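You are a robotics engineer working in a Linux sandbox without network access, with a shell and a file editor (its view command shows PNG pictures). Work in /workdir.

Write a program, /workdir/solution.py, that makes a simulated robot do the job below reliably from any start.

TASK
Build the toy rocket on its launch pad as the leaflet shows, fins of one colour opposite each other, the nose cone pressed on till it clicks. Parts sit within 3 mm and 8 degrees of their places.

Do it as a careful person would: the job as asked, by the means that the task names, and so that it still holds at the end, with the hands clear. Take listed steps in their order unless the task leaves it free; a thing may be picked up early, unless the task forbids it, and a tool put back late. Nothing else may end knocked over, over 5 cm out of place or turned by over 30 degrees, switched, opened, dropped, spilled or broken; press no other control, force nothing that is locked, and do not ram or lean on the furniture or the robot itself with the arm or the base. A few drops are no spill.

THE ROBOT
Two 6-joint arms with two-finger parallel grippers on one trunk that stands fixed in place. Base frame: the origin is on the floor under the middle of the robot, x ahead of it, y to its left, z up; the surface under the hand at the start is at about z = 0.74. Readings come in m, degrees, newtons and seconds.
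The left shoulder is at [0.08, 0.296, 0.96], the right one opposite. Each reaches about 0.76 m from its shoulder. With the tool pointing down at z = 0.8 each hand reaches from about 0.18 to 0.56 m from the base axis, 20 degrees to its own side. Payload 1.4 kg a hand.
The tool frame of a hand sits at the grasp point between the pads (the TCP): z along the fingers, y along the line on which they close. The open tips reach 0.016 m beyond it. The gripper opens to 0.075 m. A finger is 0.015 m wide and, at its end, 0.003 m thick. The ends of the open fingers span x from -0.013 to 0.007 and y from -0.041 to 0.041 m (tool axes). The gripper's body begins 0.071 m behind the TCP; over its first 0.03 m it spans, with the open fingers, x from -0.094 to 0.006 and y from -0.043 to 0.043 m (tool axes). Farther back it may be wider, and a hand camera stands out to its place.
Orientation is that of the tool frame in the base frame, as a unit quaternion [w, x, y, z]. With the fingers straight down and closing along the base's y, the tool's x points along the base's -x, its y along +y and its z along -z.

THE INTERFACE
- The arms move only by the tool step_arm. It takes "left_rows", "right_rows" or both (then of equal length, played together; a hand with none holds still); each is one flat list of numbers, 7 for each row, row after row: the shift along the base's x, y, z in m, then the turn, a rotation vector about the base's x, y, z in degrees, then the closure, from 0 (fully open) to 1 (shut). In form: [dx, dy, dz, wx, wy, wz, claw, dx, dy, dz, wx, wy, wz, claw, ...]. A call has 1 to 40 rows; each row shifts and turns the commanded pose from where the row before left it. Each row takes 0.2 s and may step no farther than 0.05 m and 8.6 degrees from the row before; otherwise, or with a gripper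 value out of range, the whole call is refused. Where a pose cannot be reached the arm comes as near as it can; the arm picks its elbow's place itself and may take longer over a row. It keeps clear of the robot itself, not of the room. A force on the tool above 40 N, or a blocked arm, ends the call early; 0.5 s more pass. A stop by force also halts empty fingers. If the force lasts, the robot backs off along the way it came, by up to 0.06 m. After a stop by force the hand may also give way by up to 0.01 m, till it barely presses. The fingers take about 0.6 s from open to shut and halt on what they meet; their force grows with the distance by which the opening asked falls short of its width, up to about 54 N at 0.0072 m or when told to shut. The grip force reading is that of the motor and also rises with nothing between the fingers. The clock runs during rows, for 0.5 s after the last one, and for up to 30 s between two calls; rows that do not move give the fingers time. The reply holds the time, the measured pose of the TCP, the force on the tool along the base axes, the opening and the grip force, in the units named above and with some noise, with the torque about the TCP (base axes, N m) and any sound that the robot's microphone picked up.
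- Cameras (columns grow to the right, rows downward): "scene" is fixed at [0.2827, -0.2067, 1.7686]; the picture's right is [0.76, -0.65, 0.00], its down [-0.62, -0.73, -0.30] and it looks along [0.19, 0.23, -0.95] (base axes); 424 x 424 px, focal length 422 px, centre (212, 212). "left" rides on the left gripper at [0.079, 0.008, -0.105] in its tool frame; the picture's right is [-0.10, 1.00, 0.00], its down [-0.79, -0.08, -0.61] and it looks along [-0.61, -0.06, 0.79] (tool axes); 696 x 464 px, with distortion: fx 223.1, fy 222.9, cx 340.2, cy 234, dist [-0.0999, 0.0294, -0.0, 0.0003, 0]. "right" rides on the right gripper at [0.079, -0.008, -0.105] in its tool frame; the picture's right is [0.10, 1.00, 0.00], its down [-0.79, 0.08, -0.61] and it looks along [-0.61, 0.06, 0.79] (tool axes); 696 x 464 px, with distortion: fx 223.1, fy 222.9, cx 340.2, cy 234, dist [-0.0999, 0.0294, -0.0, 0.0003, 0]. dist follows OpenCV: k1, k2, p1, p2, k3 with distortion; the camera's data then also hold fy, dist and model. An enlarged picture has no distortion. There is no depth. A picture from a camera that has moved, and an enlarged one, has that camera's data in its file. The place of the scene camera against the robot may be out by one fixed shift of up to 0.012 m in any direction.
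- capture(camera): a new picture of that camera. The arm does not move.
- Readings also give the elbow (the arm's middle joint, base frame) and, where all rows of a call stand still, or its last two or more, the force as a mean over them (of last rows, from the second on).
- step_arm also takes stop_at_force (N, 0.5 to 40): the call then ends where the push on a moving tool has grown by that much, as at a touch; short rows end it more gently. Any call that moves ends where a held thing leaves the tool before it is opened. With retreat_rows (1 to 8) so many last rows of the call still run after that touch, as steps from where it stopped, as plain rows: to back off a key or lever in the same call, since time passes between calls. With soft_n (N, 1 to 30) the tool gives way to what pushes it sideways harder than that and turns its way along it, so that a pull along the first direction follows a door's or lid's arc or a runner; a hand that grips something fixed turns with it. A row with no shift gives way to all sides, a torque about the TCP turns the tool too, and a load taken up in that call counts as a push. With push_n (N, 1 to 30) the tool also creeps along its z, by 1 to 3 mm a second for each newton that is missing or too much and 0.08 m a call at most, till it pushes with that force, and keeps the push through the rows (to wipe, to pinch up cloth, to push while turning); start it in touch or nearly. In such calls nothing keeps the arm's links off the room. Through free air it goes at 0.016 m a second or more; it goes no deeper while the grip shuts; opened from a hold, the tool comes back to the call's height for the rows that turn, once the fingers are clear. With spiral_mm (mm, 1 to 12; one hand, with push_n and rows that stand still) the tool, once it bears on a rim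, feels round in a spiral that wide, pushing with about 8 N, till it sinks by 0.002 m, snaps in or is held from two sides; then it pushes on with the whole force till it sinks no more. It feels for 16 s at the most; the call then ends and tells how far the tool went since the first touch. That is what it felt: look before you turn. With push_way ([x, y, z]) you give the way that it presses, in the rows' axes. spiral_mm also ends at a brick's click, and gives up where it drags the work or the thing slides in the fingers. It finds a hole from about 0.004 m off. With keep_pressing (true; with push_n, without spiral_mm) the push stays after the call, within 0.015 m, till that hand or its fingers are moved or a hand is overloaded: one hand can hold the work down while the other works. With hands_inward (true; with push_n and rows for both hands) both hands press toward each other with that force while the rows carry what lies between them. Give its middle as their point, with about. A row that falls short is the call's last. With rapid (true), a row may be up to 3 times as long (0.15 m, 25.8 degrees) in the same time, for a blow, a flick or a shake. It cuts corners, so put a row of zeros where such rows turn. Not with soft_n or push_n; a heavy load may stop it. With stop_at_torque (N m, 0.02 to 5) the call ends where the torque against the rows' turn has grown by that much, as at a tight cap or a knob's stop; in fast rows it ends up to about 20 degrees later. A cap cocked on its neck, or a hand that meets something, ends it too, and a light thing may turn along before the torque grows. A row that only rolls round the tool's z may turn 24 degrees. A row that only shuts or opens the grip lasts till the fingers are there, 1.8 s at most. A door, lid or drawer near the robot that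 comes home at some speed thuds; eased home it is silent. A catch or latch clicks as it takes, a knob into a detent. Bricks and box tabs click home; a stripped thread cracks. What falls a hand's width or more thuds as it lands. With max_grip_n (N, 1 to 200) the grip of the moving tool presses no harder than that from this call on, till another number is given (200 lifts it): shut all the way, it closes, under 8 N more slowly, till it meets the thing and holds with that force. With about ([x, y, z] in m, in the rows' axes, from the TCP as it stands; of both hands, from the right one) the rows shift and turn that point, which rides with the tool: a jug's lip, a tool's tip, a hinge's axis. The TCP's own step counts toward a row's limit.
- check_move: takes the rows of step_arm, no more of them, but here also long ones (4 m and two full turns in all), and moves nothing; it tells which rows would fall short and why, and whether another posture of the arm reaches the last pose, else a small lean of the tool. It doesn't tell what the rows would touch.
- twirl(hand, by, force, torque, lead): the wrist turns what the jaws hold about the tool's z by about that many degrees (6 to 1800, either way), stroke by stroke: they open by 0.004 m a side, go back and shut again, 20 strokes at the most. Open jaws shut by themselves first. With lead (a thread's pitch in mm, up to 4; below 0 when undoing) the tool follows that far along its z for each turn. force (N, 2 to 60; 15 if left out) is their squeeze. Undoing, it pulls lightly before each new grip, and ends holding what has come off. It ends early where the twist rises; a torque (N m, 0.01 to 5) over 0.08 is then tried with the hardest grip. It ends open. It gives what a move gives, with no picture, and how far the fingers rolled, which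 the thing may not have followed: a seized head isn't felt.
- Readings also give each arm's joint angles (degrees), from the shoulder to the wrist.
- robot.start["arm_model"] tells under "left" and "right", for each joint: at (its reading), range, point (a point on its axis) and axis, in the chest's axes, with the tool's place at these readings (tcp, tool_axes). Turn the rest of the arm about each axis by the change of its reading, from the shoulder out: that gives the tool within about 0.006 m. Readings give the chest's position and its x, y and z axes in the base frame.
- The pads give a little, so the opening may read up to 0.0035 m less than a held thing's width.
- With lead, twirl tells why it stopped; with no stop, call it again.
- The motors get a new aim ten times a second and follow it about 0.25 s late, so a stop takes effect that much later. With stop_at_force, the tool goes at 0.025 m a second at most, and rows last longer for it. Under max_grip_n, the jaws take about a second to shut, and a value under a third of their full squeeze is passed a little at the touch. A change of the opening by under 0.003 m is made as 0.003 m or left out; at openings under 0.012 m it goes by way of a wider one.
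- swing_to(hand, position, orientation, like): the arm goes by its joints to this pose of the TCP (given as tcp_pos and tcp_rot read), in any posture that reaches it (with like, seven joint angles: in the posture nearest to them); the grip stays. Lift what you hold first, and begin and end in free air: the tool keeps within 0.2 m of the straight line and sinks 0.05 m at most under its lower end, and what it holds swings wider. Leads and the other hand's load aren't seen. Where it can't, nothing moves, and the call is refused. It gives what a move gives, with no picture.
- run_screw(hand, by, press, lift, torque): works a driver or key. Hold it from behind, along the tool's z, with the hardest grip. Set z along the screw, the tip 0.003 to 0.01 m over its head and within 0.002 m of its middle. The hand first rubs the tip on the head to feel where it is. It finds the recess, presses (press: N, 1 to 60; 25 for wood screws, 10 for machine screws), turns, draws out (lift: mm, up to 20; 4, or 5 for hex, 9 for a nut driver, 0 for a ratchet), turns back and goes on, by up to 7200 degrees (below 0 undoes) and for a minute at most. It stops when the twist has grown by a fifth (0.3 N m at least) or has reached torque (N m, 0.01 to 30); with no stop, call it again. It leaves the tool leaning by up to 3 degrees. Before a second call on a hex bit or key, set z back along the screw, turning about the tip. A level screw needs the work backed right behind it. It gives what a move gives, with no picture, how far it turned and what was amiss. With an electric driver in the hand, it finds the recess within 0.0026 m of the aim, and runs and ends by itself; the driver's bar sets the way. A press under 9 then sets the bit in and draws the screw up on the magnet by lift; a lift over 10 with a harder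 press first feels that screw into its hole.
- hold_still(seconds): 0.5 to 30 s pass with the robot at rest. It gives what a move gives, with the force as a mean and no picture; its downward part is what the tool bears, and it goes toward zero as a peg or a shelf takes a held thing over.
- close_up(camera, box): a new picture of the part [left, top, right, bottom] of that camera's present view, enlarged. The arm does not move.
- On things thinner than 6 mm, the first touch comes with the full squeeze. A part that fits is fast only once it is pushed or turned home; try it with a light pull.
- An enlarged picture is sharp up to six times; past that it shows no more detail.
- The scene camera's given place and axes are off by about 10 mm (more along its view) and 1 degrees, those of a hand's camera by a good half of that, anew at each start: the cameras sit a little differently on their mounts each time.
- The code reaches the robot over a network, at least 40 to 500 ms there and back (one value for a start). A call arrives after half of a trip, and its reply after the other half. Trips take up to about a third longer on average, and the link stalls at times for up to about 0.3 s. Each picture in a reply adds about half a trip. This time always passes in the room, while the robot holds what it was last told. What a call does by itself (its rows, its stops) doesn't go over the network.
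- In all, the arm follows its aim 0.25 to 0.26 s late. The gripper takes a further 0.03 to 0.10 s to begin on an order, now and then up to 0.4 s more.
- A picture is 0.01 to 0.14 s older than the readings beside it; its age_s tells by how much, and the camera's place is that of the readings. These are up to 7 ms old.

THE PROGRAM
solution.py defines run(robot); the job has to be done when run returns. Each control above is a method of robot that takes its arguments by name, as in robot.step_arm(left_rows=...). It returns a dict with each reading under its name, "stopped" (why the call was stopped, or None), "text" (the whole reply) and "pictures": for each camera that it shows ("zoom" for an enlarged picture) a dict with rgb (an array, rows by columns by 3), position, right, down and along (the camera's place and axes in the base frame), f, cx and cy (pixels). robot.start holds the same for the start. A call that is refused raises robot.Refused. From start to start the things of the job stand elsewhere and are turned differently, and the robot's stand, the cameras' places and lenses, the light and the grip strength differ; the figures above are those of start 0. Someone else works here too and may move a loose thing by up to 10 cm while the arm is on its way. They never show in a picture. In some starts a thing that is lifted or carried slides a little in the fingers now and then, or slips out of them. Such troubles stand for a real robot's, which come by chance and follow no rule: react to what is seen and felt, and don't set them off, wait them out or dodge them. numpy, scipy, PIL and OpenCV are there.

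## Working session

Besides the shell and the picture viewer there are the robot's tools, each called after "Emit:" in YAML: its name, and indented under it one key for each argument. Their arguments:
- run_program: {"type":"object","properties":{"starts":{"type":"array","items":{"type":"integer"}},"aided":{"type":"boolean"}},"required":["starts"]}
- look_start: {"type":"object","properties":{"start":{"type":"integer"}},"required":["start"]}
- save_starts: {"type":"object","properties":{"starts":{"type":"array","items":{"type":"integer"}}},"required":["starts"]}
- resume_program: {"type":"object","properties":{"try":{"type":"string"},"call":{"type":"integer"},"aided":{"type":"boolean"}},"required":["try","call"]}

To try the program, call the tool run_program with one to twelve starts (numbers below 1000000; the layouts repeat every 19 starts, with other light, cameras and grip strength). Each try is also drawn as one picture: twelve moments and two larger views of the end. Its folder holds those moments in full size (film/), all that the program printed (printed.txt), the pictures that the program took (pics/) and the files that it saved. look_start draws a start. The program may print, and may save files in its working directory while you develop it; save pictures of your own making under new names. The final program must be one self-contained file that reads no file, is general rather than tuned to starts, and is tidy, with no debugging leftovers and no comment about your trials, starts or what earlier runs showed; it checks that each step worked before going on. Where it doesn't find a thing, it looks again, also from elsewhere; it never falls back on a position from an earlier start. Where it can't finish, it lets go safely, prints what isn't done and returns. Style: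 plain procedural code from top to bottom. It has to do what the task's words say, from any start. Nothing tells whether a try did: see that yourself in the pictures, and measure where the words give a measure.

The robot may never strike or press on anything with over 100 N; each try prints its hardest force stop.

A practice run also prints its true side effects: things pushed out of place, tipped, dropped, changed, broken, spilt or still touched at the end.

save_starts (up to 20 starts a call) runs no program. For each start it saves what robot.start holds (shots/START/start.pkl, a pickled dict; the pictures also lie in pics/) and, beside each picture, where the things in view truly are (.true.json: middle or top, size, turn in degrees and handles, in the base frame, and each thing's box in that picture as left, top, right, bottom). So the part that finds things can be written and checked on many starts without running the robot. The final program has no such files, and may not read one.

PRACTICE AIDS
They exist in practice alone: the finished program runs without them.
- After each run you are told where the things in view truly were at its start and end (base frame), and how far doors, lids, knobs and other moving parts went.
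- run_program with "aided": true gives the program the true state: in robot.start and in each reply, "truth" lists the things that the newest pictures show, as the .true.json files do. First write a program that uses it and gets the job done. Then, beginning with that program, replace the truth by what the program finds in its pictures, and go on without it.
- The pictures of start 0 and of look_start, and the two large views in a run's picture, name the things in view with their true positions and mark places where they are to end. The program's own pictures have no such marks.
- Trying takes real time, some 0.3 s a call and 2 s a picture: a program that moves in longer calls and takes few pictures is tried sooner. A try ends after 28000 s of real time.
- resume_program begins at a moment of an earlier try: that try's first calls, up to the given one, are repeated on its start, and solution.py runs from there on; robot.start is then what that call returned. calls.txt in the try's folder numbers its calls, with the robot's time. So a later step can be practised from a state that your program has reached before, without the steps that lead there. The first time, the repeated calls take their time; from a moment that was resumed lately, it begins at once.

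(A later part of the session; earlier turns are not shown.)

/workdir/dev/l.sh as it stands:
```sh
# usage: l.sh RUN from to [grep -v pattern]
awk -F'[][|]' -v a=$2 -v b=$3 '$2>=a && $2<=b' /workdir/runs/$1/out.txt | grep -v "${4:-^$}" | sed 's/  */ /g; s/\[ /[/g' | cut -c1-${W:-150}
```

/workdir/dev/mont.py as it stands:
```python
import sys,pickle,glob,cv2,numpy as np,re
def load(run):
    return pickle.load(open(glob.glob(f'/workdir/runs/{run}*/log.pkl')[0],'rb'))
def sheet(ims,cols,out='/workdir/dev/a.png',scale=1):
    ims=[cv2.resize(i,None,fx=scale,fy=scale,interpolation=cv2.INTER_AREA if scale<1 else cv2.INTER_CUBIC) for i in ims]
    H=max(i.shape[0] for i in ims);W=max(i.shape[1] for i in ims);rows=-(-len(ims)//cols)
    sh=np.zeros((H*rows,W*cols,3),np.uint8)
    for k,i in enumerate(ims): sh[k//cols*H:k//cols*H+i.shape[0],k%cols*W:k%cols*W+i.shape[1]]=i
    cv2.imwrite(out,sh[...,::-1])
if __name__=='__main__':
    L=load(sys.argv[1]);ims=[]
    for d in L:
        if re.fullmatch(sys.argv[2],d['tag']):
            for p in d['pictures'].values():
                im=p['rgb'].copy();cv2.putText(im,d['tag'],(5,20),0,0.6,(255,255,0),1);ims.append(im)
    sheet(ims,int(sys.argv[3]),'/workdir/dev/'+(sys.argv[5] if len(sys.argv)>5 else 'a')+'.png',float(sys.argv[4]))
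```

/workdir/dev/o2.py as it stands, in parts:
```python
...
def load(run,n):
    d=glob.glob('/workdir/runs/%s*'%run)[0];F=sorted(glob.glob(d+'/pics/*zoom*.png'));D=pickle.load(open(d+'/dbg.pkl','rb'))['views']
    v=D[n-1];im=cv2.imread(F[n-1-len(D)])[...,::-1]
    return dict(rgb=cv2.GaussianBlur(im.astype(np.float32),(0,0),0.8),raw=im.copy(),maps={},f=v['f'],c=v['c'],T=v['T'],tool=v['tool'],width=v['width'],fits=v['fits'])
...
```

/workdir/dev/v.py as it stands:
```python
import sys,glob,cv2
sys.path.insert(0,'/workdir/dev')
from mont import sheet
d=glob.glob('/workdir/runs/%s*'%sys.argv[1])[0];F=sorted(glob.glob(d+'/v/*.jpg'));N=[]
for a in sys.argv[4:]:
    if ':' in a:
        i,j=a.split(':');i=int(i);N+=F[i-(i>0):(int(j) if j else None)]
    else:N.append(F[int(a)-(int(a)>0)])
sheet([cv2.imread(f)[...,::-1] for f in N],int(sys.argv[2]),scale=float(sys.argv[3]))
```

```bash
cd /workdir/dev && grep -n "TROUBLE\|CHECKPOINT" ../runs/018_start13/out.txt | cut -c1-120; W=140 sh l.sh 018_start13 120 215 "search\|fingers (\|not found\|slack" | head -90
```

```text
62:[51|41] CHECKPOINT 1 51
75:[72|46] CHECKPOINT 2 72
98:[106|52] CHECKPOINT 3 106
110:[110|54] CHECKPOINT 4 110
114:[113|55] TROUBLE the holder is not where it was
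148:[132|63] TROUBLE the first yellow fin is not where it was
179:[150|70] TROUBLE the holder is not where it was
239:[199|86] CHECKPOINT 5 199
288:[267|103] CHECKPOINT 6 267
330:[327|116] CHECKPOINT 7 327
372:[379|129] CHECKPOINT 8 379
383:[392|132] TROUBLE the left arm was stopped in row 7 (left hand): the held thing left the tool; the commanded pose is
415:[404|137] TROUBLE no hand can take the tube
446:[415|142] TROUBLE no hand can take the tube
477:[426|147] TROUBLE no hand can take the tube
508:[437|152] TROUBLE no hand can take the tube
539:[448|157] TROUBLE no hand can take the tube
[124|60] travel left [0.29 0.36 1.02] routes [111.1] 20
[125|60] hub [0.388 0.039 0.795] err [-5.8 5.6 -1. ] tilt 0.827 0 yaw 46 -135 n 0
[125|60] holder [0.357 -0.207 0.751] err [2.2 -1.7 -4.6] tilt 1.12 0 yaw 0.989 -90 n 1
[125|60] pad [0.388 0.039 0.791] err [-5.9 6.5 -0.4] tilt 0.827 0 yaw 30.2 90 n 1
[125|60] tube [0.462 0.217 0.792] err [-8.6 7.6 -3.7] tilt 1.07 0 yaw -3.74 -56 n 1
[125|60] cone [0.569 0.051 0.761] err [-12.3 12.4 0.9] tilt 103 103 yaw -60.6 -139 n 1
[125|60] first yellow fin [0.359 -0.224 0.771] err [2.5 -1.3 -3.7] tilt 1.12 0 yaw -179 -180 n 0
[125|60] second yellow fin [0.358 -0.152 0.77 ] err [1.2 -1.3 -5.1] tilt 1.12 0 yaw -179 -180 n 0
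[125|60] first blue fin [0.359 -0.188 0.771] err [1.9 -1.3 -4.4] tilt 1.12 0 yaw -179 -180 n 0
[125|60] second blue fin [0.356 -0.26 0.772] err [-0.9 -1.3 -3. ] tilt 1.12 0 yaw 0.989 -180 n 0
[125|60] floor 46.8 far 0.618 cpu 36.8
[125|60] look from right 0
[125|60] travel right [0.361 -0.21 0.88 ] routes [40.7] 20
[127|61] sight holder right [0.624] [-2.5 7.2 -0.3 4.6 -5.6 0.4]
[127|61] fin first yellow fin [0.187 0.766 0.187 0.766 0.074 0.031 0.074 0.031]
[127|61] fin first blue fin [0.039 0.032 0.132 0.7 0.132 0.7 ]
[127|61] fin second yellow fin [0.268 0.781 0.061 0.059]
[127|61] fin second blue fin [0.712 0.612]
[127|61] plan first yellow fin 3.09 right [0.65 0.062 -0.757]
[128|61] travel right [0.329 -0.15 0.839] routes [24.5] 19.6
[130|62] sight holder right [0.818] [8.2 1.7 -4.2 -3.9 3.9 -0.8]
[130|62] proud first yellow fin 0.906 [-0.2 -0.8 2.9 0.3 0. 0.1]
[132|63] sight holder right [0.743] [3.3 -0.7 -1.7 -0.2 -1.5 -0.2]
[132|63] proud first yellow fin 0.417 [-0.1 -0.8 6.3 -0.9 -0.2 0.2]
[132|63] TROUBLE the first yellow fin is not where it was
[137|63] travel right [0.29 -0.36 1.02] routes [40.8] 20
[138|63] travel left [0.27 0.17 1.03] routes [112.5] 20
[144|68] travel left [0.29 0.36 1.02] routes [112.7] 20
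[145|68] hub [0.389 0.04 0.79 ] err [-5.5 6.8 -5.7] tilt 0.764 0 yaw 46 -135 n 0
[145|68] holder [0.358 -0.205 0.746] err [2.7 0. -10.1] tilt 0.868 0 yaw 1.04 -90 n 1
[145|68] pad [0.388 0.04 0.786] err [-5.5 7.8 -5.1] tilt 0.764 0 yaw 30.3 90 n 1
[145|68] tube [0.463 0.218 0.788] err [-8.2 9.1 -8.2] tilt 1.1 0 yaw -3.69 -56 n 1
[145|68] cone [0.569 0.053 0.757] err [-11.9 13.9 -3.5] tilt 103 103 yaw -60.7 -139 n 1
[145|68] first yellow fin [0.359 -0.151 0.765] err [1.8 0.4 -10.4] tilt 0.868 0 yaw -179 -180 n 0
[145|68] second yellow fin [0.36 -0.223 0.766] err [3.1 0.4 -9.3] tilt 0.868 0 yaw -179 -180 n 0
[145|68] first blue fin [0.359 -0.187 0.765] err [2.5 0.4 -9.8] tilt 0.868 0 yaw -179 -180 n 0
[145|68] second blue fin [0.357 -0.259 0.766] err [-0.2 0.3 -8.8] tilt 0.868 0 yaw 1.04 -180 n 0
[145|68] floor 42.4 far 0.619 cpu 41.1
[145|68] look from right 0
[145|68] travel right [0.362 -0.208 0.874] routes [50.1] 20
[147|69] sight holder right [0.61] [-3.2 5.1 -3.8 0.7 -8.2 0.2]
[147|69] fin first yellow fin [0.175 0.713 0.175 0.713 0.056 0.038 0.056 0.038]
[147|69] fin first blue fin [0.087 0.042 0.069 0.657 0.069 0.657]
[147|69] fin second yellow fin [0.2 0.745 0.049 0.042]
[147|69] fin second blue fin [0.148 0.476]
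[147|69] plan first yellow fin 3.18 right [0.682 0.009 -0.731]
[148|69] travel right [0.326 -0.146 0.826] routes [20.6] 16.5
[150|70] sight holder right [0.431] [3.6 -0.6 7.4 -2.5 6.1 -0.9]
[150|70] TROUBLE the holder is not where it was
[155|70] travel right [0.29 -0.36 1.02] routes [20.4] 15.5
[156|70] travel left [0.27 0.17 1.03] routes [112.7] 20
[162|75] travel left [0.29 0.36 1.02] routes [112.7] 20
[163|75] hub [0.388 0.039 0.791] err [-5.6 6.5 -5. ] tilt 0.704 0 yaw 46 -135 n 0
[163|75] holder [0.361 -0.212 0.741] err [6.3 -6.8 -14.9] tilt 1.91 0 yaw 0.643 -90 n 1
[163|75] pad [0.388 0.039 0.787] err [-5.6 7.5 -4.4] tilt 0.704 0 yaw 30.3 90 n 1
[163|75] tube [0.463 0.218 0.789] err [-8.2 8.6 -7.3] tilt 1.03 0 yaw -3.74 -56 n 1
[163|75] cone [0.569 0.053 0.757] err [-12.1 13.6 -2.7] tilt 103 103 yaw -60.8 -139 n 1
[163|75] first yellow fin [0.363 -0.157 0.759] err [6. -6.3 -16. ] tilt 1.91 0 yaw -179 -180 n 0
[163|75] second yellow fin [0.364 -0.229 0.761] err [6.8 -6.2 -13.9] tilt 1.91 0 yaw -179 -180 n 0
[163|75] first blue fin [0.363 -0.193 0.76 ] err [6.4 -6.3 -15. ] tilt 1.91 0 yaw -179 -180 n 0
[163|75] second blue fin [0.364 -0.265 0.762] err [7.2 -6.2 -12.9] tilt 1.91 0 yaw -179 -180 n 0
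[163|75] floor 42.6 far 0.619 cpu 44.2
[163|75] look from right 0
[163|75] travel right [0.366 -0.215 0.87 ] routes [50.5] 20
[165|76] sight holder right [0.62] [-7.6 12. 6.7 5.1 -6.5 0.8]
[165|76] fin first yellow fin [0.175 0.605 0.175 0.605 0.049 0.045 0.049 0.045]
[165|76] fin first blue fin [0.075 0.029 0.093 0.701 0.093 0.701]
[165|76] fin second yellow fin [0.19 0.716 0.08 0.042]
[165|76] fin second blue fin [0.546 0.587]
[165|76] plan first yellow fin 3.09 right [0.649 0.062 -0.758]
[166|76] travel right [0.327 -0.15 0.836] routes [23.2] 18.6
[168|77] sight holder right [0.806] [-0.6 -1.3 2.8 -3.8 6.7 -0.4]
[168|77] proud first yellow fin 0.929 [0.126 0.231 -0.101 0.073 0.276 0.249]
[170|78] sight holder right [0.842] [-0.211 -0.596 0.088 0.015 0.023 0.022]
[170|78] proud first yellow fin 0.886 [0.144 0.002 0.086 -0.09 0.208 0.164]
[172|78] at grip first yellow fin [-0.483 -0.337 0.268]
[174|78] width 3.2 30.1
[176|79] sight first yellow fin right [0.926] [-0.575 -0.251 -0.061 0.791 0.628 -0.295]
[176|79] travel right [0.357 0.007 0.861] routes [10.5] 8.39
[178|79] look from left 1.33
[178|79] travel left [0.293 0.1 0.93 ] routes [23.6] 18.8
[180|80] sight hub left [0.905] [0.543 -0.781 -0.868 -0.257 -0.011 0.154]
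[181|81] sight hub right [0.921] [0.028 0.503 -0.418 0.359 -0.053 -0.088]
[181|81] part 0.67 [-0.6 -0.6 0.2 -0.2 -1.5 -0. ] [-0.3 -0.2 38.9]
[181|81] first seen [8. -2. 21.5 1.3 -2.9 -0. ]
[185|82] sight hub left [0.908] [-0.146 -0.32 0.337 -0.429 -0.016 0.158]
[186|83] sight hub right [0.91] [0.772 -0.962 -0.619 0.37 0.216 -0.272]
[186|83] part 0.871 [0.097 -0.054 0.024 -0.162 -0. -0.05 ] [-0.3 -0.3 38.9]
[186|83] hover [-0.2 -1.4 3.6 0.2 -4. 0. ] lands 1.03
[187|83] trim 1 left 0.173
```

```bash
cd /workdir/dev && python3 v.py 018_start13 3 0.9 54 55 61 62 63 69 70 76 77
```

```text
(no output)
```

View /workdir/dev/a.png

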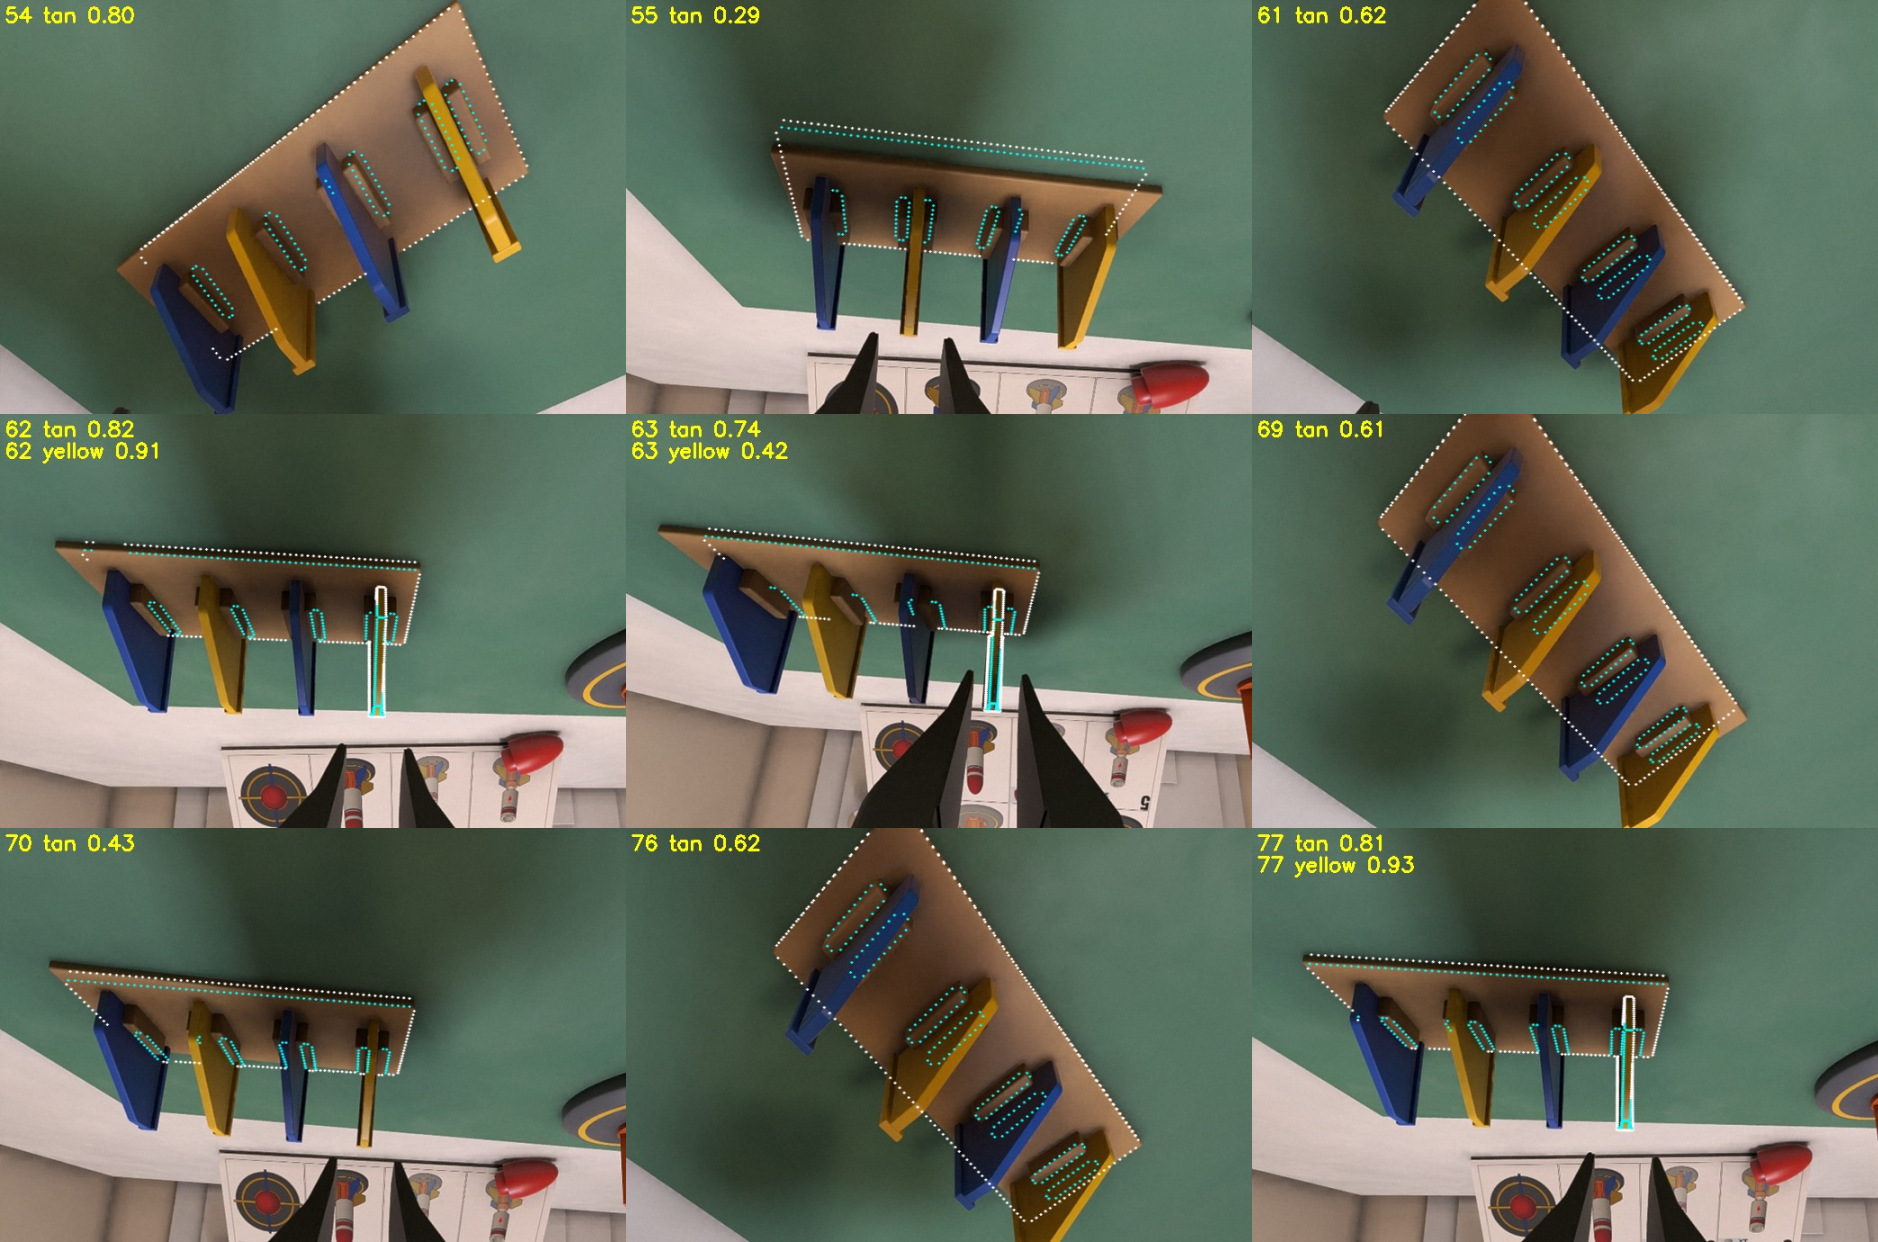

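```bash
cd /workdir/dev && W=170 sh l.sh 018_start13 379 405 "search\|fingers (\|not found\|slack" | head -40; grep -n "TROUBLE\|CHECKPOINT" ../runs/018_start9/out.txt | cut -c1-120; ls ../runs/018_start13 ../runs/018_start13/film
```

```text
[379|129] sight hub left [0.933] [-1.2 -0.4 0.6 -0.3 0. 0.6]
[379|129] proud second blue fin 0.726 [0.107 -0.352 -0.025 -0.205 -0.229 -0.446]
[379|129] CHECKPOINT 8 379
[379|129] plan tube 0.0175 left [0.445 -0.098 -0.89 ]
[379|129] travel right [0.29 -0.36 1.02] routes [20.6] 15.1
[381|129] travel left [0.45 0.22 0.881] routes [25.4] 20
[383|130] sight tube left [0.925] [-0.9 0.8 1.4 0.2 -0.4 -0. ]
[386|131] sight tube left [0.915] [-0.9 -1.4 0.4 -0. 0.1 0. ]
[387|131] at grip tube [-0.232 0.403 -0.664]
[389|131] width 40.8 26.1
[391|132] sight tube left [0.909] [0.053 -0.26 0.586 0.066 -0.095 -0.002]
[391|132] travel left [0.377 0.05 0.921] routes [4.5 7.5 12. ] 11.7
[392|132] >> step_arm {} stopped in row 7 (left hand): the held thing left the tool; the commanded pose is now the measured one ['stopped in row 7 (left hand): the held t
[392|132] TROUBLE the left arm was stopped in row 7 (left hand): the held thing left the tool; the commanded pose is now the measured one
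[396|132] travel left [0.29 0.36 1.02] routes [116.1] 20
[397|132] travel left [0.27 0.17 1.03] routes [112.7] 20
[403|137] travel left [0.29 0.36 1.02] routes [111.6] 20
[404|137] hub [0.389 0.039 0.793] err [-4.9 6.5 -3.2] tilt 0.781 0 yaw 136 -46 n 0
[404|137] holder [0.356 -0.201 0.749] err [1.1 0.1 -6.5] tilt 0.751 0 yaw 1.09 -90 n 1
[404|137] pad [0.389 0.039 0.788] err [-5. 6.5 -2.6] tilt 0.781 0 yaw 30.1 90 n 1
[404|137] tube [0.716 0.329 0.756] err [-14.1 11.7 -6.4] tilt 90.2 90 yaw -165 -176 n 1
[404|137] cone [0.569 0.051 0.76 ] err [-12.1 12.1 -0.1] tilt 103 103 yaw -60.7 -139 n 1
[404|137] first yellow fin [0.417 0.012 0.786] err [-3.3 7.8 -3.3] tilt 0.781 1 yaw -43.9 -46 n 0
[404|137] second yellow fin [0.361 0.065 0.786] err [-6.7 5.2 -2.6] tilt 0.781 1 yaw 136 134 n 0
[404|137] first blue fin [0.416 0.066 0.786] err [-5.3 8.2 -3.3] tilt 0.781 1 yaw 46.1 44 n 0
[404|137] second blue fin [0.362 0.011 0.786] err [-3.6 4.8 -2.5] tilt 0.781 1 yaw -134 -136 n 0
[404|137] floor 45.8 far 0.761 cpu 75.8
[404|137] fin None []
[404|137] fin None []
[404|137] fin None []
[404|137] fin None []
[404|137] fin None []
[404|137] fin None []
[404|137] fin None []
[404|137] fin None []
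[404|137] free place tube [0. 0.37 0.22]
[404|137] plan tube inf
[404|137] plan tube inf
[404|137] TROUBLE no hand can take the tube
62:[50|40] CHECKPOINT 1 50
75:[73|45] CHECKPOINT 2 73
97:[104|51] CHECKPOINT 3 104
106:[107|52] CHECKPOINT 4 107
143:[147|64] CHECKPOINT 5 147
186:[200|77] CHECKPOINT 6 200
229:[249|90] CHECKPOINT 7 249
272:[315|103] CHECKPOINT 8 315
331:[393|121] CHECKPOINT 9 393
341:[405|124] TROUBLE the cone can't be brought to its place
368:[415|128] TROUBLE the cone can't be brought to its place
394:[424|132] TROUBLE the cone can't be brought to its place
420:[433|136] TROUBLE the cone can't be brought to its place
446:[442|140] TROUBLE the cone can't be brought to its place
472:[451|144] TROUBLE the cone can't be brought to its place
../runs/018_start13:
calls.txt
ck_1.pkl
ck_2.pkl
ck_3.pkl
ck_4.pkl
ck_5.pkl
ck_6.pkl
ck_7.pkl
ck_8.pkl
dbg.pkl
film
film.png
out.txt
pics
printed.txt
solution.py
v

../runs/018_start13/film:
00_0s.png
01_41s.png
02_71s.png
03_109s.png
04_158s.png
05_198s.png
06_275s.png
07_346s.png
08_477s.png
09_657s.png
10_730s.png
11_841s.png
```

```bash
cd /workdir/dev && sed -n 385,396p ../runs/018_start13/calls.txt | cut -c1-250; tail -5 ../runs/018_start13/printed.txt
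```

```text
385 731.5 s step_arm
386 731.8 s close_up
387 734.3 s step_arm
388 735.3 s step_arm
389 738.8 s step_arm
390 741.5 s step_arm
391 741.8 s close_up
392 744.6 s step_arm
393 745.6 s step_arm
394 747.5 s step_arm
395 748.5 s step_arm
396 750.4 s step_arm
Trouble: no hand can take the tube
Trouble: no hand can take the tube
Trouble: no hand can take the tube
Trouble: no hand can take the tube
Not done: the body tube, the nose cone
```

```bash
cd /workdir/dev && W=170 sh l.sh 018_start9 315 406 "search\|fingers (\|not found\|slack" | head -80
```

```text
[315|103] sight hub left [0.926] [0.726 -0.511 0.237 -0.138 0.137 -0.5 ]
[315|103] proud second blue fin 0.687 [1.6 0.1 0.4 -0.5 -1. -0.2]
[315|103] CHECKPOINT 8 315
[315|103] free place tube [0.097 0.29 0.18 ]
[315|103] plan tube 3.73 left [-0.019 -0.374 -0.927]
[315|103] plan tube 3.73 left [-0.019 -0.374 -0.927]
[315|103] travel right [0.29 -0.36 1.02] routes [14.7] 10.1
[317|103] travel left [0.409 0.531 0.824] routes [36.9] 20
[319|104] sight tube left [0.621] [-0.04 0.364 0.131 0.274 -0.014 0.015]
[321|105] sight tube left [0.677] [0.095 -0.573 -0.396 -0.007 0.002 -0.182]
[322|105] at grip tube [0.656 -0.734 -0.283]
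[324|105] width 41.2 27.7
[326|106] sight tube left [0.774] [1.4 -0.9 2.8 -0.7 0. 0.5]
[326|106] travel left [0.29 0.182 0.842] routes [-4.5 13.4 47.3] 20
[329|107] sight tube left [0.821] [-0.738 -0.734 -0.022 -0.049 -0.08 -0. ]
[331|107] put down [-1.1 3.6 0.1 1.3 0.1 0.1]
[335|108] sight tube left [0.885] [-0.1 -2.1 -1. 1.5 0.5 -0. ]
[335|108] plan tube 0.0139 right [0.2 0.426 -0.883]
[335|108] travel left [0.29 0.36 1.02] routes [17.9] 15.2
[337|108] travel right [0.285 0.161 0.883] routes [25.5] 20
[339|109] sight tube right [0.918] [1. 2.3 4. 0.2 -0.1 -0. ]
[341|110] sight tube right [0.913] [0.07 -0.837 -0.318 0.013 0.024 0. ]
[347|110] at grip tube [-0.346 0.514 1.154]
[349|110] width 42.1 27.2
[351|111] sight tube right [0.923] [-0.255 -0.185 0.481 0.227 0.374 -0.011]
[351|111] travel right [0.4 0.064 0.921] routes [-0. 4.5 11.1] 11.1
[353|111] look from left 1.47
[353|111] travel left [0.333 0.148 0.917] routes [22.3] 17.8
[355|112] sight hub left [0.886] [-0.465 0.604 -0.333 0.568 0.245 0.813]
[356|113] sight hub right [0.928] [1.7 -1.4 2.2 0.3 -0.7 -1.3]
[356|113] part 0.705 [0.712 0.753 1.021 0.301 -0.206 0.006] [34.3 0.2 67.2]
[356|113] first seen [10. 0.9 7.4 0.2 5. -0. ]
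[359|114] sight hub left [0.789 0.268 0.608 0.566 0.499 0.476] [-1.6 1.4 -1.7 -0.9 0.2 1.2]
[360|115] sight hub right [0.918] [0.7 -2. 0.6 0.4 0. -0.9]
[360|115] part 0.735 [0.103 0.1 -0.306 -0.18 0.125 -0.004] [34.4 0.2 67.6]
[360|115] hover [2.3 0.1 3.2 -0.1 7. -0.2] lands 3.17
[360|115] trim 0 left -0.0823
[361|115] felt [0. 1.3 -0.3 -0.8 0. 0. ] [-1.0, -1.2, 0.6]
[363|116] sight hub left [0.831] [-1.3 2.6 -0.5 0.6 0.8 1. ]
[364|117] sight hub right [0.919] [1.6 -2.3 -0. -0.6 -0.8 -1.4]
[364|117] part 0.667 [0.098 0.022 -0.427 -0.342 0.177 -0.012] [34.5 0.1 68. ]
[364|117] DOWN tube 0 [0.2 -0. -5.3 -0. 6.4 0.1] [-1.6, -2.4, -1.4]
[365|117] slide 0.007 [0.17 -0.26 0.95 -0.16 0.17 0.24] [-3.6, -3.7, -0.8]
[366|117] slide 0.019 [-1.2 -1.4 4. -0.1 0.3 0.1] [-0.9, -1.3, 5.0]
[370|118] sight hub left [0.835] [-0.9 1.9 -1.8 -1.6 -1. 1.5]
[370|118] proud tube 0.613 [-0. -0.2 2.8 0.6 0.8 0.1]
[370|118] plan tube 0 left [0.415 -0.265 -0.871]
[370|118] travel right [0.29 -0.36 1.02] routes [5.4 5.4 5.4 8.9] 6.27
[372|118] travel left [0.396 0.087 0.946] routes [23.9] 20
[374|119] sight tube left [0.886] [2. -2. 1.6 1.3 1.4 -0. ]
[376|120] sight tube left [0.863] [-0.179 -0.053 0.376 -0.057 -0.026 0.001]
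[382|120] at grip tube [-1.5 0. 0.6]
[384|120] width 40.7 57.2
[385|120] bear 8 [1.0, 0.6, 10.9] [0. 0.198 0.052 0.032 0. -0.079]
[386|120] bear 16 [0.2, 0.3, 18.7] [0. 0.178 0.03 0.393 0.033 -0.095]
[387|120] bear 24 [0.8, -1.0, 23.2] [0. 0.69 0.426 0.019 0. -0.004]
[390|120] travel left [0.29 0.36 1.02] routes [9.6 9.6 9.6 12.6] 10.1
[391|120] look from right 0
[391|120] travel right [0.354 0.024 0.962] routes [65.9] 20
[393|121] sight hub right [0.864] [1.3 -0.5 3.9 2.1 0.6 -1.5]
[393|121] proud tube 0.75 [0.337 -0.127 0.184 -0.578 0.5 0.049]
[393|121] CHECKPOINT 9 393
[393|121] plan cone 6.23 left [-0.115 0.173 -0.978]
[393|121] plan cone 6.23 left [-0.115 0.173 -0.978]
[393|121] travel right [0.29 -0.36 1.02] routes [62.5] 20
[395|121] travel left [0.374 0.241 0.835] routes [29.7] 20
[397|122] sight cone left [0.893] [1.3 -2.6 0.7 -0.4 -0.2 -0.3]
[399|123] sight cone left [0.809] [0.173 -0.019 -0.401 -0.013 0.002 -0.038]
[401|123] at grip cone [-0.049 -0.041 0.581]
[403|123] width 41.9 27.9
[405|124] sight cone left [0.772] [-1.117 -0.681 -0.257 0.506 -0.007 1.185]
[405|124] TROUBLE the cone can't be brought to its place
```

```bash
cd /workdir/dev && grep -n "TROUBLE\|CHECKPOINT" ../runs/018_start1/out.txt | cut -c1-120; grep -B6 "tube doesn't sit" ../runs/018_start1/out.txt | head -24 | sed 's/  */ /g'| cut -c1-170
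```

```text
67:[55|45] CHECKPOINT 1 55
76:[73|47] TROUBLE the left arm was stopped in row 9 (left hand): the held thing left the tool; the commanded pose is no
132:[139|78] CHECKPOINT 2 139
155:[174|84] CHECKPOINT 3 174
163:[176|85] CHECKPOINT 4 176
209:[232|101] CHECKPOINT 5 232
217:[253|103] TROUBLE the fingers have missed the hub
259:[293|113] TROUBLE the fingers have missed the hub
328:[401|132] TROUBLE the hub is not where it was
401:[477|152] CHECKPOINT 6 477
453:[555|169] CHECKPOINT 7 555
462:[576|171] TROUBLE the fingers have missed the hub
502:[615|181] TROUBLE the hub is not where it was
567:[675|198] CHECKPOINT 8 675
582:[701|203] TROUBLE the tube doesn't sit in the fingers as it did
619:[722|213] TROUBLE the tube doesn't sit in the fingers as it did
654:[740|220] TROUBLE the tube doesn't sit in the fingers as it did
691:[761|230] TROUBLE the tube doesn't sit in the fingers as it did
732:[786|244] TROUBLE the tube doesn't sit in the fingers as it did
772:[810|257] TROUBLE the tube doesn't sit in the fingers as it did
[696|201] travel left [0.313 0.097 0.928] routes [ 7. 7.8 12. 15.1] 12.1
[698|201] look from right 2.13
[698|201] travel right [ 0.278 -0.017 0.949] routes [20.5] 16.4
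[700|202] sight hub right [0.902] [-1.9 2.6 -0.8 0.6 0.9 -0.3]
[701|203] sight hub left [0.889] [ 0.3 -1.2 1.8 -1.2 -1.3 0.6]
[701|203] part 0.159 [13.7 -0.5 -6.7 4. -2.2 0.6] [40.1 -0.6 81.9]
[701|203] TROUBLE the tube doesn't sit in the fingers as it did
--
[717|211] travel left [0.312 0.099 0.928] routes [15.] 12
[719|211] look from right 2.27
[719|211] travel right [ 0.275 -0.01 0.925] routes [25.8] 20
[721|212] sight hub right [0.895] [-0.5 -0.8 -0.3 0.3 0.3 -3.6]
[722|213] sight hub left [0.863] [-0.3 0.2 1. -1.6 -1.4 0.8]
[722|213] part 0.147 [13.6 -1.4 -7.5 3.8 -2.5 0.4] [39.5 -0.3 82.4]
[722|213] TROUBLE the tube doesn't sit in the fingers as it did
--
[735|218] travel left [0.314 0.097 0.927] routes [15.] 12
[737|218] look from right 2.27
[737|218] travel right [ 0.275 -0.011 0.923] routes [23.6] 18.9
[739|219] sight hub right [0.865] [-0.7 -0.2 1.6 0.3 -0.2 -3.6]
[740|220] sight hub left [0.868] [-0.4 -0.1 1.5 -1.9 -1.5 0.8]
[740|220] part 0.0882 [12.7 -1.8 -9.3 3.1 -2.7 0.3] [41.2 -0.4 83.8]
[740|220] TROUBLE the tube doesn't sit in the fingers as it did
--
```

```bash
cd /workdir/dev && python3 v.py 018_start1 3 0.9 200 201 202 203 212 213
```

```text
Traceback (most recent call last):
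  File "/workdir/dev/v.py", line 8, in <module>
    else:N.append(F[int(a)-(int(a)>0)])
                  ~^^^^^^^^^^^^^^^^^^^
IndexError: list index out of range
```

View /workdir/dev/a.png

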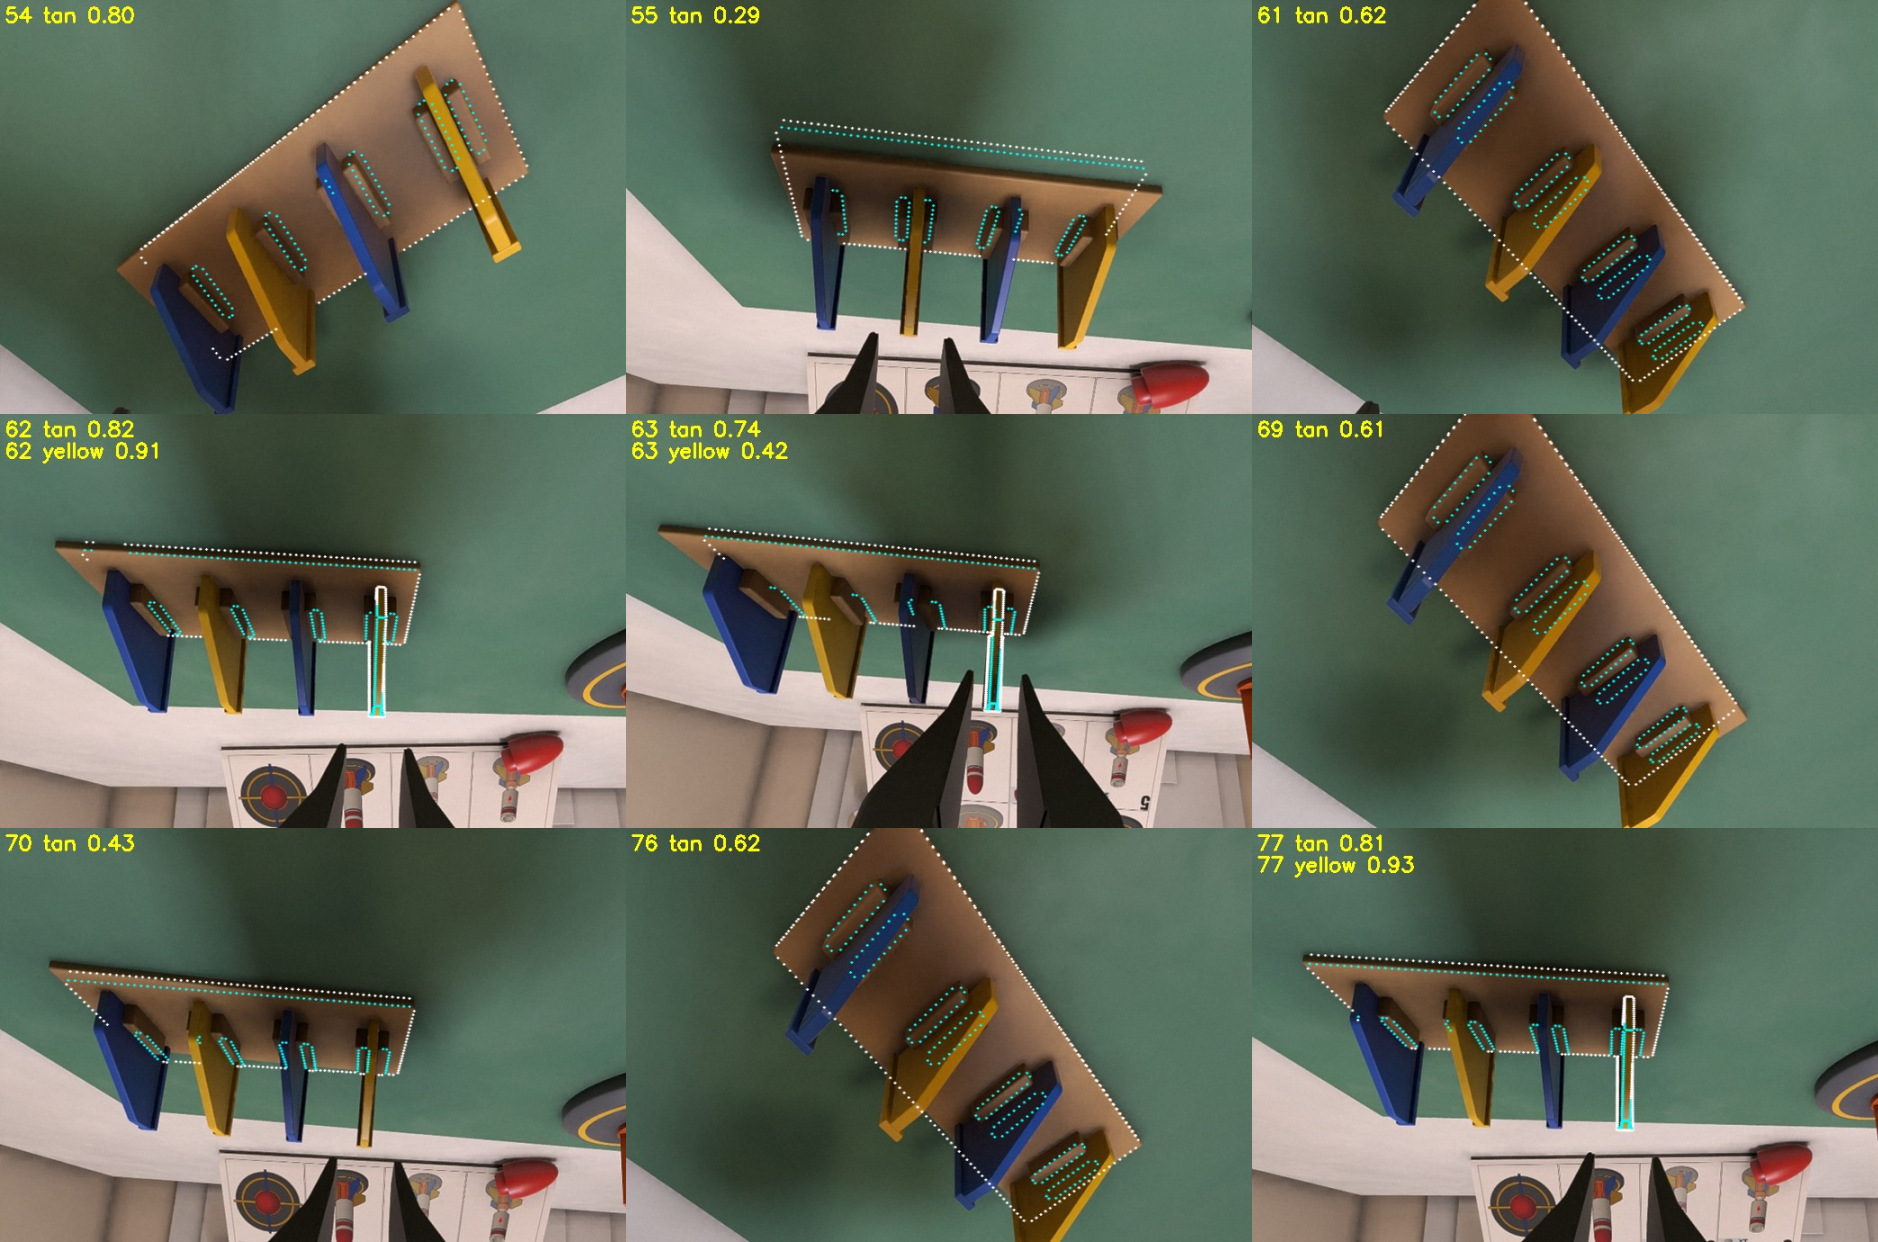

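```bash
cd /workdir/dev && sed -i "s#d=glob.glob('/workdir/runs/%s\*'%sys.argv\[1\])\[0\]#d=sorted(glob.glob('/workdir/runs/%s*'%sys.argv[1]))[0]#" v.py && sed -i "s#glob.glob('/workdir/runs/%s\*'%run)\[0\]#sorted(glob.glob('/workdir/runs/%s*'%run))[0]#g" o2.py && python3 v.py 018_start1 3 0.9 200 201 202 203 212 213
```

```text
(no output)
```

View /workdir/dev/a.png

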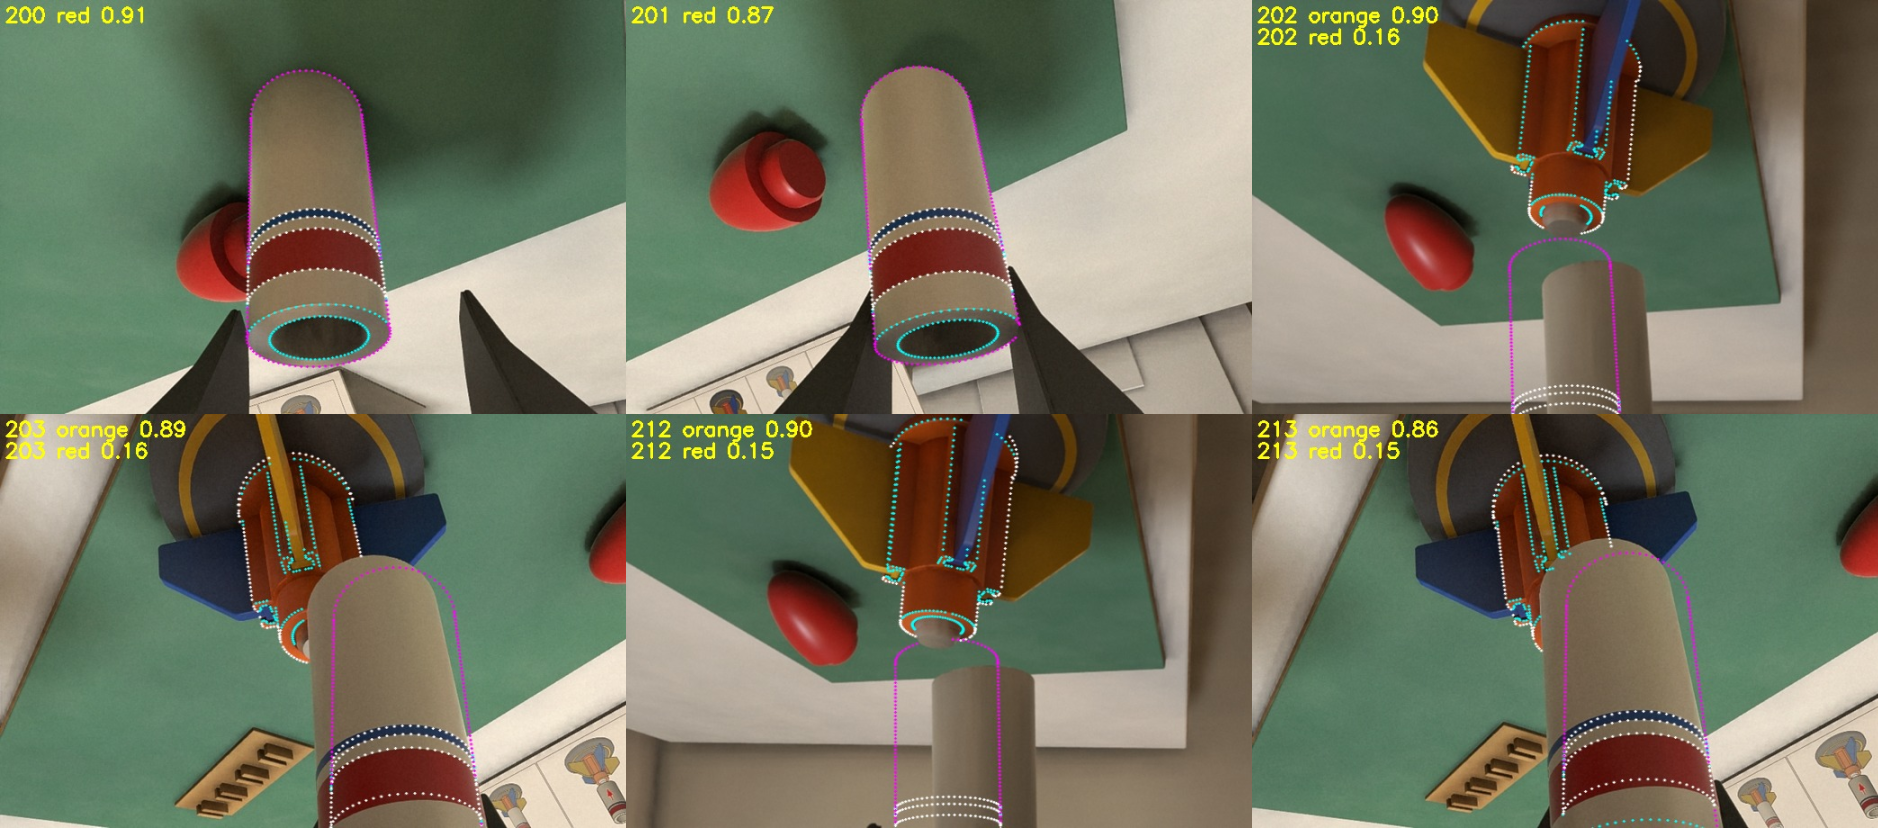

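```bash
cd /workdir && python3 - <<'E'
import glob,json,pickle,numpy as np
for d in sorted(glob.glob('shots/*'),key=lambda s:int(s.split('/')[1])):
    s=pickle.load(open(d+'/start.pkl','rb'))
    f=[x for x in glob.glob(d+'/**/*.true.json',recursive=True) if 'scene' in x][0]
    t=json.load(open(f)); t=t if isinstance(t,list) else t.get('things',t)
    g={x['name']:x for x in t}
    c=lambda n:np.round(g[n].get('centre',g[n].get('middle')),3).tolist() if n in g else None
    print(d[6:],np.round(s['chest position'],3),c('launch pad'),c('fin hub'),c('fin holder'),c('rocket body tube'),c('nose cone'))
E
```

```text
0 [ 0.   -0.    0.96] [0.506, 0.139, 0.791] [0.334, 0.049, 0.782] [0.429, -0.128, 0.756] [0.505, 0.363, 0.796] [0.331, 0.306, 0.769]
1 [-0.   -0.    0.96] [0.567, 0.044, 0.791] [0.353, 0.014, 0.782] [0.446, -0.141, 0.756] [0.435, 0.268, 0.796] [0.463, 0.199, 0.769]
2 [0.   0.   0.96] [0.535, -0.082, 0.79] [0.355, 0.069, 0.782] [0.379, -0.233, 0.756] [0.393, 0.152, 0.796] [0.494, 0.232, 0.769]
3 [0.   0.   0.96] [0.498, 0.081, 0.791] [0.324, 0.008, 0.782] [0.434, -0.124, 0.756] [0.531, 0.229, 0.796] [0.326, 0.287, 0.769]
4 [ 0.   -0.    0.96] [0.483, 0.041, 0.791] [0.335, 0.088, 0.782] [0.358, -0.146, 0.756] [0.378, 0.359, 0.796] [0.477, 0.164, 0.769]
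5 [0.   0.   0.96] [0.556, 0.097, 0.791] [0.383, 0.175, 0.782] [0.493, -0.095, 0.756] [0.594, 0.284, 0.796] [0.422, 0.299, 0.769]
6 [ 0.   -0.    0.96] [0.513, 0.099, 0.791] [0.325, 0.187, 0.782] [0.411, -0.095, 0.756] [0.349, 0.261, 0.796] [0.44, 0.273, 0.769]
7 [ 0.   -0.    0.96] [0.399, 0.008, 0.791] [0.274, -0.096, 0.782] [0.359, -0.255, 0.756] [0.468, 0.147, 0.796] [0.275, 0.216, 0.769]
8 [-0.    0.    0.96] [0.393, 0.15, 0.791] [0.279, 0.159, 0.782] [0.351, -0.094, 0.756] [0.364, 0.492, 0.761] [0.283, -0.03, 0.769]
9 [-0.   -0.    0.96] [0.488, 0.15, 0.791] [0.273, 0.14, 0.782] [0.357, -0.101, 0.756] [0.413, 0.491, 0.761] [0.382, 0.233, 0.769]
10 [ 0.   -0.    0.96] [0.428, 0.166, 0.791] [0.244, 0.107, 0.782] [0.336, -0.138, 0.756] [0.405, 0.327, 0.796] [0.251, 0.277, 0.769]
11 [0.   0.   0.96] [0.406, 0.026, 0.791] [0.242, 0.083, 0.782] [0.35, -0.195, 0.756] [0.346, 0.18, 0.796] [0.454, 0.177, 0.769]
12 [ 0.   -0.    0.96] [0.576, 0.037, 0.791] [0.403, -0.001, 0.782] [0.438, -0.181, 0.756] [0.361, 0.272, 0.796] [0.538, 0.31, 0.769]
13 [-0.    0.    0.96] [0.488, -0.101, 0.791] [0.304, 0.128, 0.782] [0.355, -0.205, 0.756] [0.471, 0.209, 0.796] [0.581, 0.039, 0.76]
14 [0.   0.   0.96] [0.525, 0.037, 0.791] [0.375, 0.024, 0.782] [0.414, -0.279, 0.756] [0.443, 0.211, 0.796] [0.314, 0.119, 0.769]
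15 [-0.    0.    0.96] [0.403, 0.027, 0.791] [0.255, -0.043, 0.782] [0.304, -0.187, 0.756] [0.27, 0.263, 0.796] [0.376, 0.252, 0.769]
16 [ 0.   -0.    0.96] [0.424, 0.061, 0.791] [0.219, 0.002, 0.782] [0.307, -0.174, 0.756] [0.314, 0.267, 0.796] [0.414, 0.211, 0.769]
17 [ 0.   -0.    0.96] [0.559, -0.117, 0.791] [0.429, -0.073, 0.782] [0.415, -0.247, 0.756] [0.496, 0.257, 0.796] [0.387, 0.238, 0.769]
18 [-0.    0.    0.96] [0.496, 0.048, 0.791] [0.263, 0.055, 0.782] [0.357, -0.177, 0.756] [0.378, 0.209, 0.796] [0.318, 0.298, 0.769]
```

Emit:
save_starts:
  starts: [19,38,1007,52314,700001]

```text
shots/19: start.pkl, pics/000_scene.true.json, pics/000_right.true.json, pics/000_left.true.json
shots/38: start.pkl, pics/000_scene.true.json, pics/000_right.true.json, pics/000_left.true.json
shots/1007: start.pkl, pics/000_scene.true.json, pics/000_right.true.json, pics/000_left.true.json
shots/52314: start.pkl, pics/000_scene.true.json, pics/000_right.true.json, pics/000_left.true.json
shots/700001: start.pkl, pics/000_scene.true.json, pics/000_right.true.json, pics/000_left.true.json
```

```bash
cd /workdir && python3 - <<'E'
import glob,json,pickle,numpy as np
for n in (0,19,38,1007,52314,7,700001,700001%19,52314%19):
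    d='shots/%d'%n
    s=pickle.load(open(d+'/start.pkl','rb'))
    f=[x for x in glob.glob(d+'/**/*.true.json',recursive=True) if 'scene' in x][0]
    t=json.load(open(f)); t=t if isinstance(t,list) else t.get('things',t)
    g={x['name']:x for x in t}
    c=lambda n:np.round(g[n].get('centre',g[n].get('middle')),3).tolist() if n in g else None
    print(n,n%19,c('launch pad'),c('fin hub'),c('fin holder'),c('rocket body tube'),c('nose cone'),s['left_tcp_pos'])
E
```

```text
0 0 [0.506, 0.139, 0.791] [0.334, 0.049, 0.782] [0.429, -0.128, 0.756] [0.505, 0.363, 0.796] [0.331, 0.306, 0.769] [0.3155, 0.2388, 1.003]
19 0 [0.506, 0.139, 0.791] [0.334, 0.048, 0.782] [0.429, -0.128, 0.756] [0.505, 0.363, 0.796] [0.331, 0.306, 0.769] [0.3401, 0.196, 0.9737]
38 0 [0.506, 0.139, 0.791] [0.334, 0.049, 0.782] [0.429, -0.128, 0.756] [0.505, 0.363, 0.796] [0.331, 0.306, 0.769] [0.2937, 0.1583, 0.9719]
1007 0 [0.506, 0.139, 0.791] [0.334, 0.048, 0.782] [0.429, -0.128, 0.756] [0.505, 0.363, 0.796] [0.331, 0.306, 0.769] [0.2926, 0.1592, 0.9719]
52314 7 [0.399, 0.008, 0.791] [0.274, -0.096, 0.782] [0.359, -0.255, 0.756] [0.468, 0.147, 0.796] [0.275, 0.216, 0.769] [0.2686, 0.0521, 0.9732]
7 7 [0.399, 0.008, 0.791] [0.274, -0.096, 0.782] [0.359, -0.255, 0.756] [0.468, 0.147, 0.796] [0.275, 0.216, 0.769] [0.261, 0.0735, 0.9734]
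700001 3 [0.498, 0.081, 0.791] [0.324, 0.008, 0.782] [0.434, -0.124, 0.756] [0.531, 0.229, 0.796] [0.326, 0.287, 0.769] [0.2973, 0.1496, 1.0111]
3 3 [0.498, 0.081, 0.791] [0.324, 0.008, 0.782] [0.434, -0.124, 0.756] [0.531, 0.229, 0.796] [0.326, 0.287, 0.769] [0.3422, 0.1933, 0.9719]
7 7 [0.399, 0.008, 0.791] [0.274, -0.096, 0.782] [0.359, -0.255, 0.756] [0.468, 0.147, 0.796] [0.275, 0.216, 0.769] [0.261, 0.0735, 0.9734]
```

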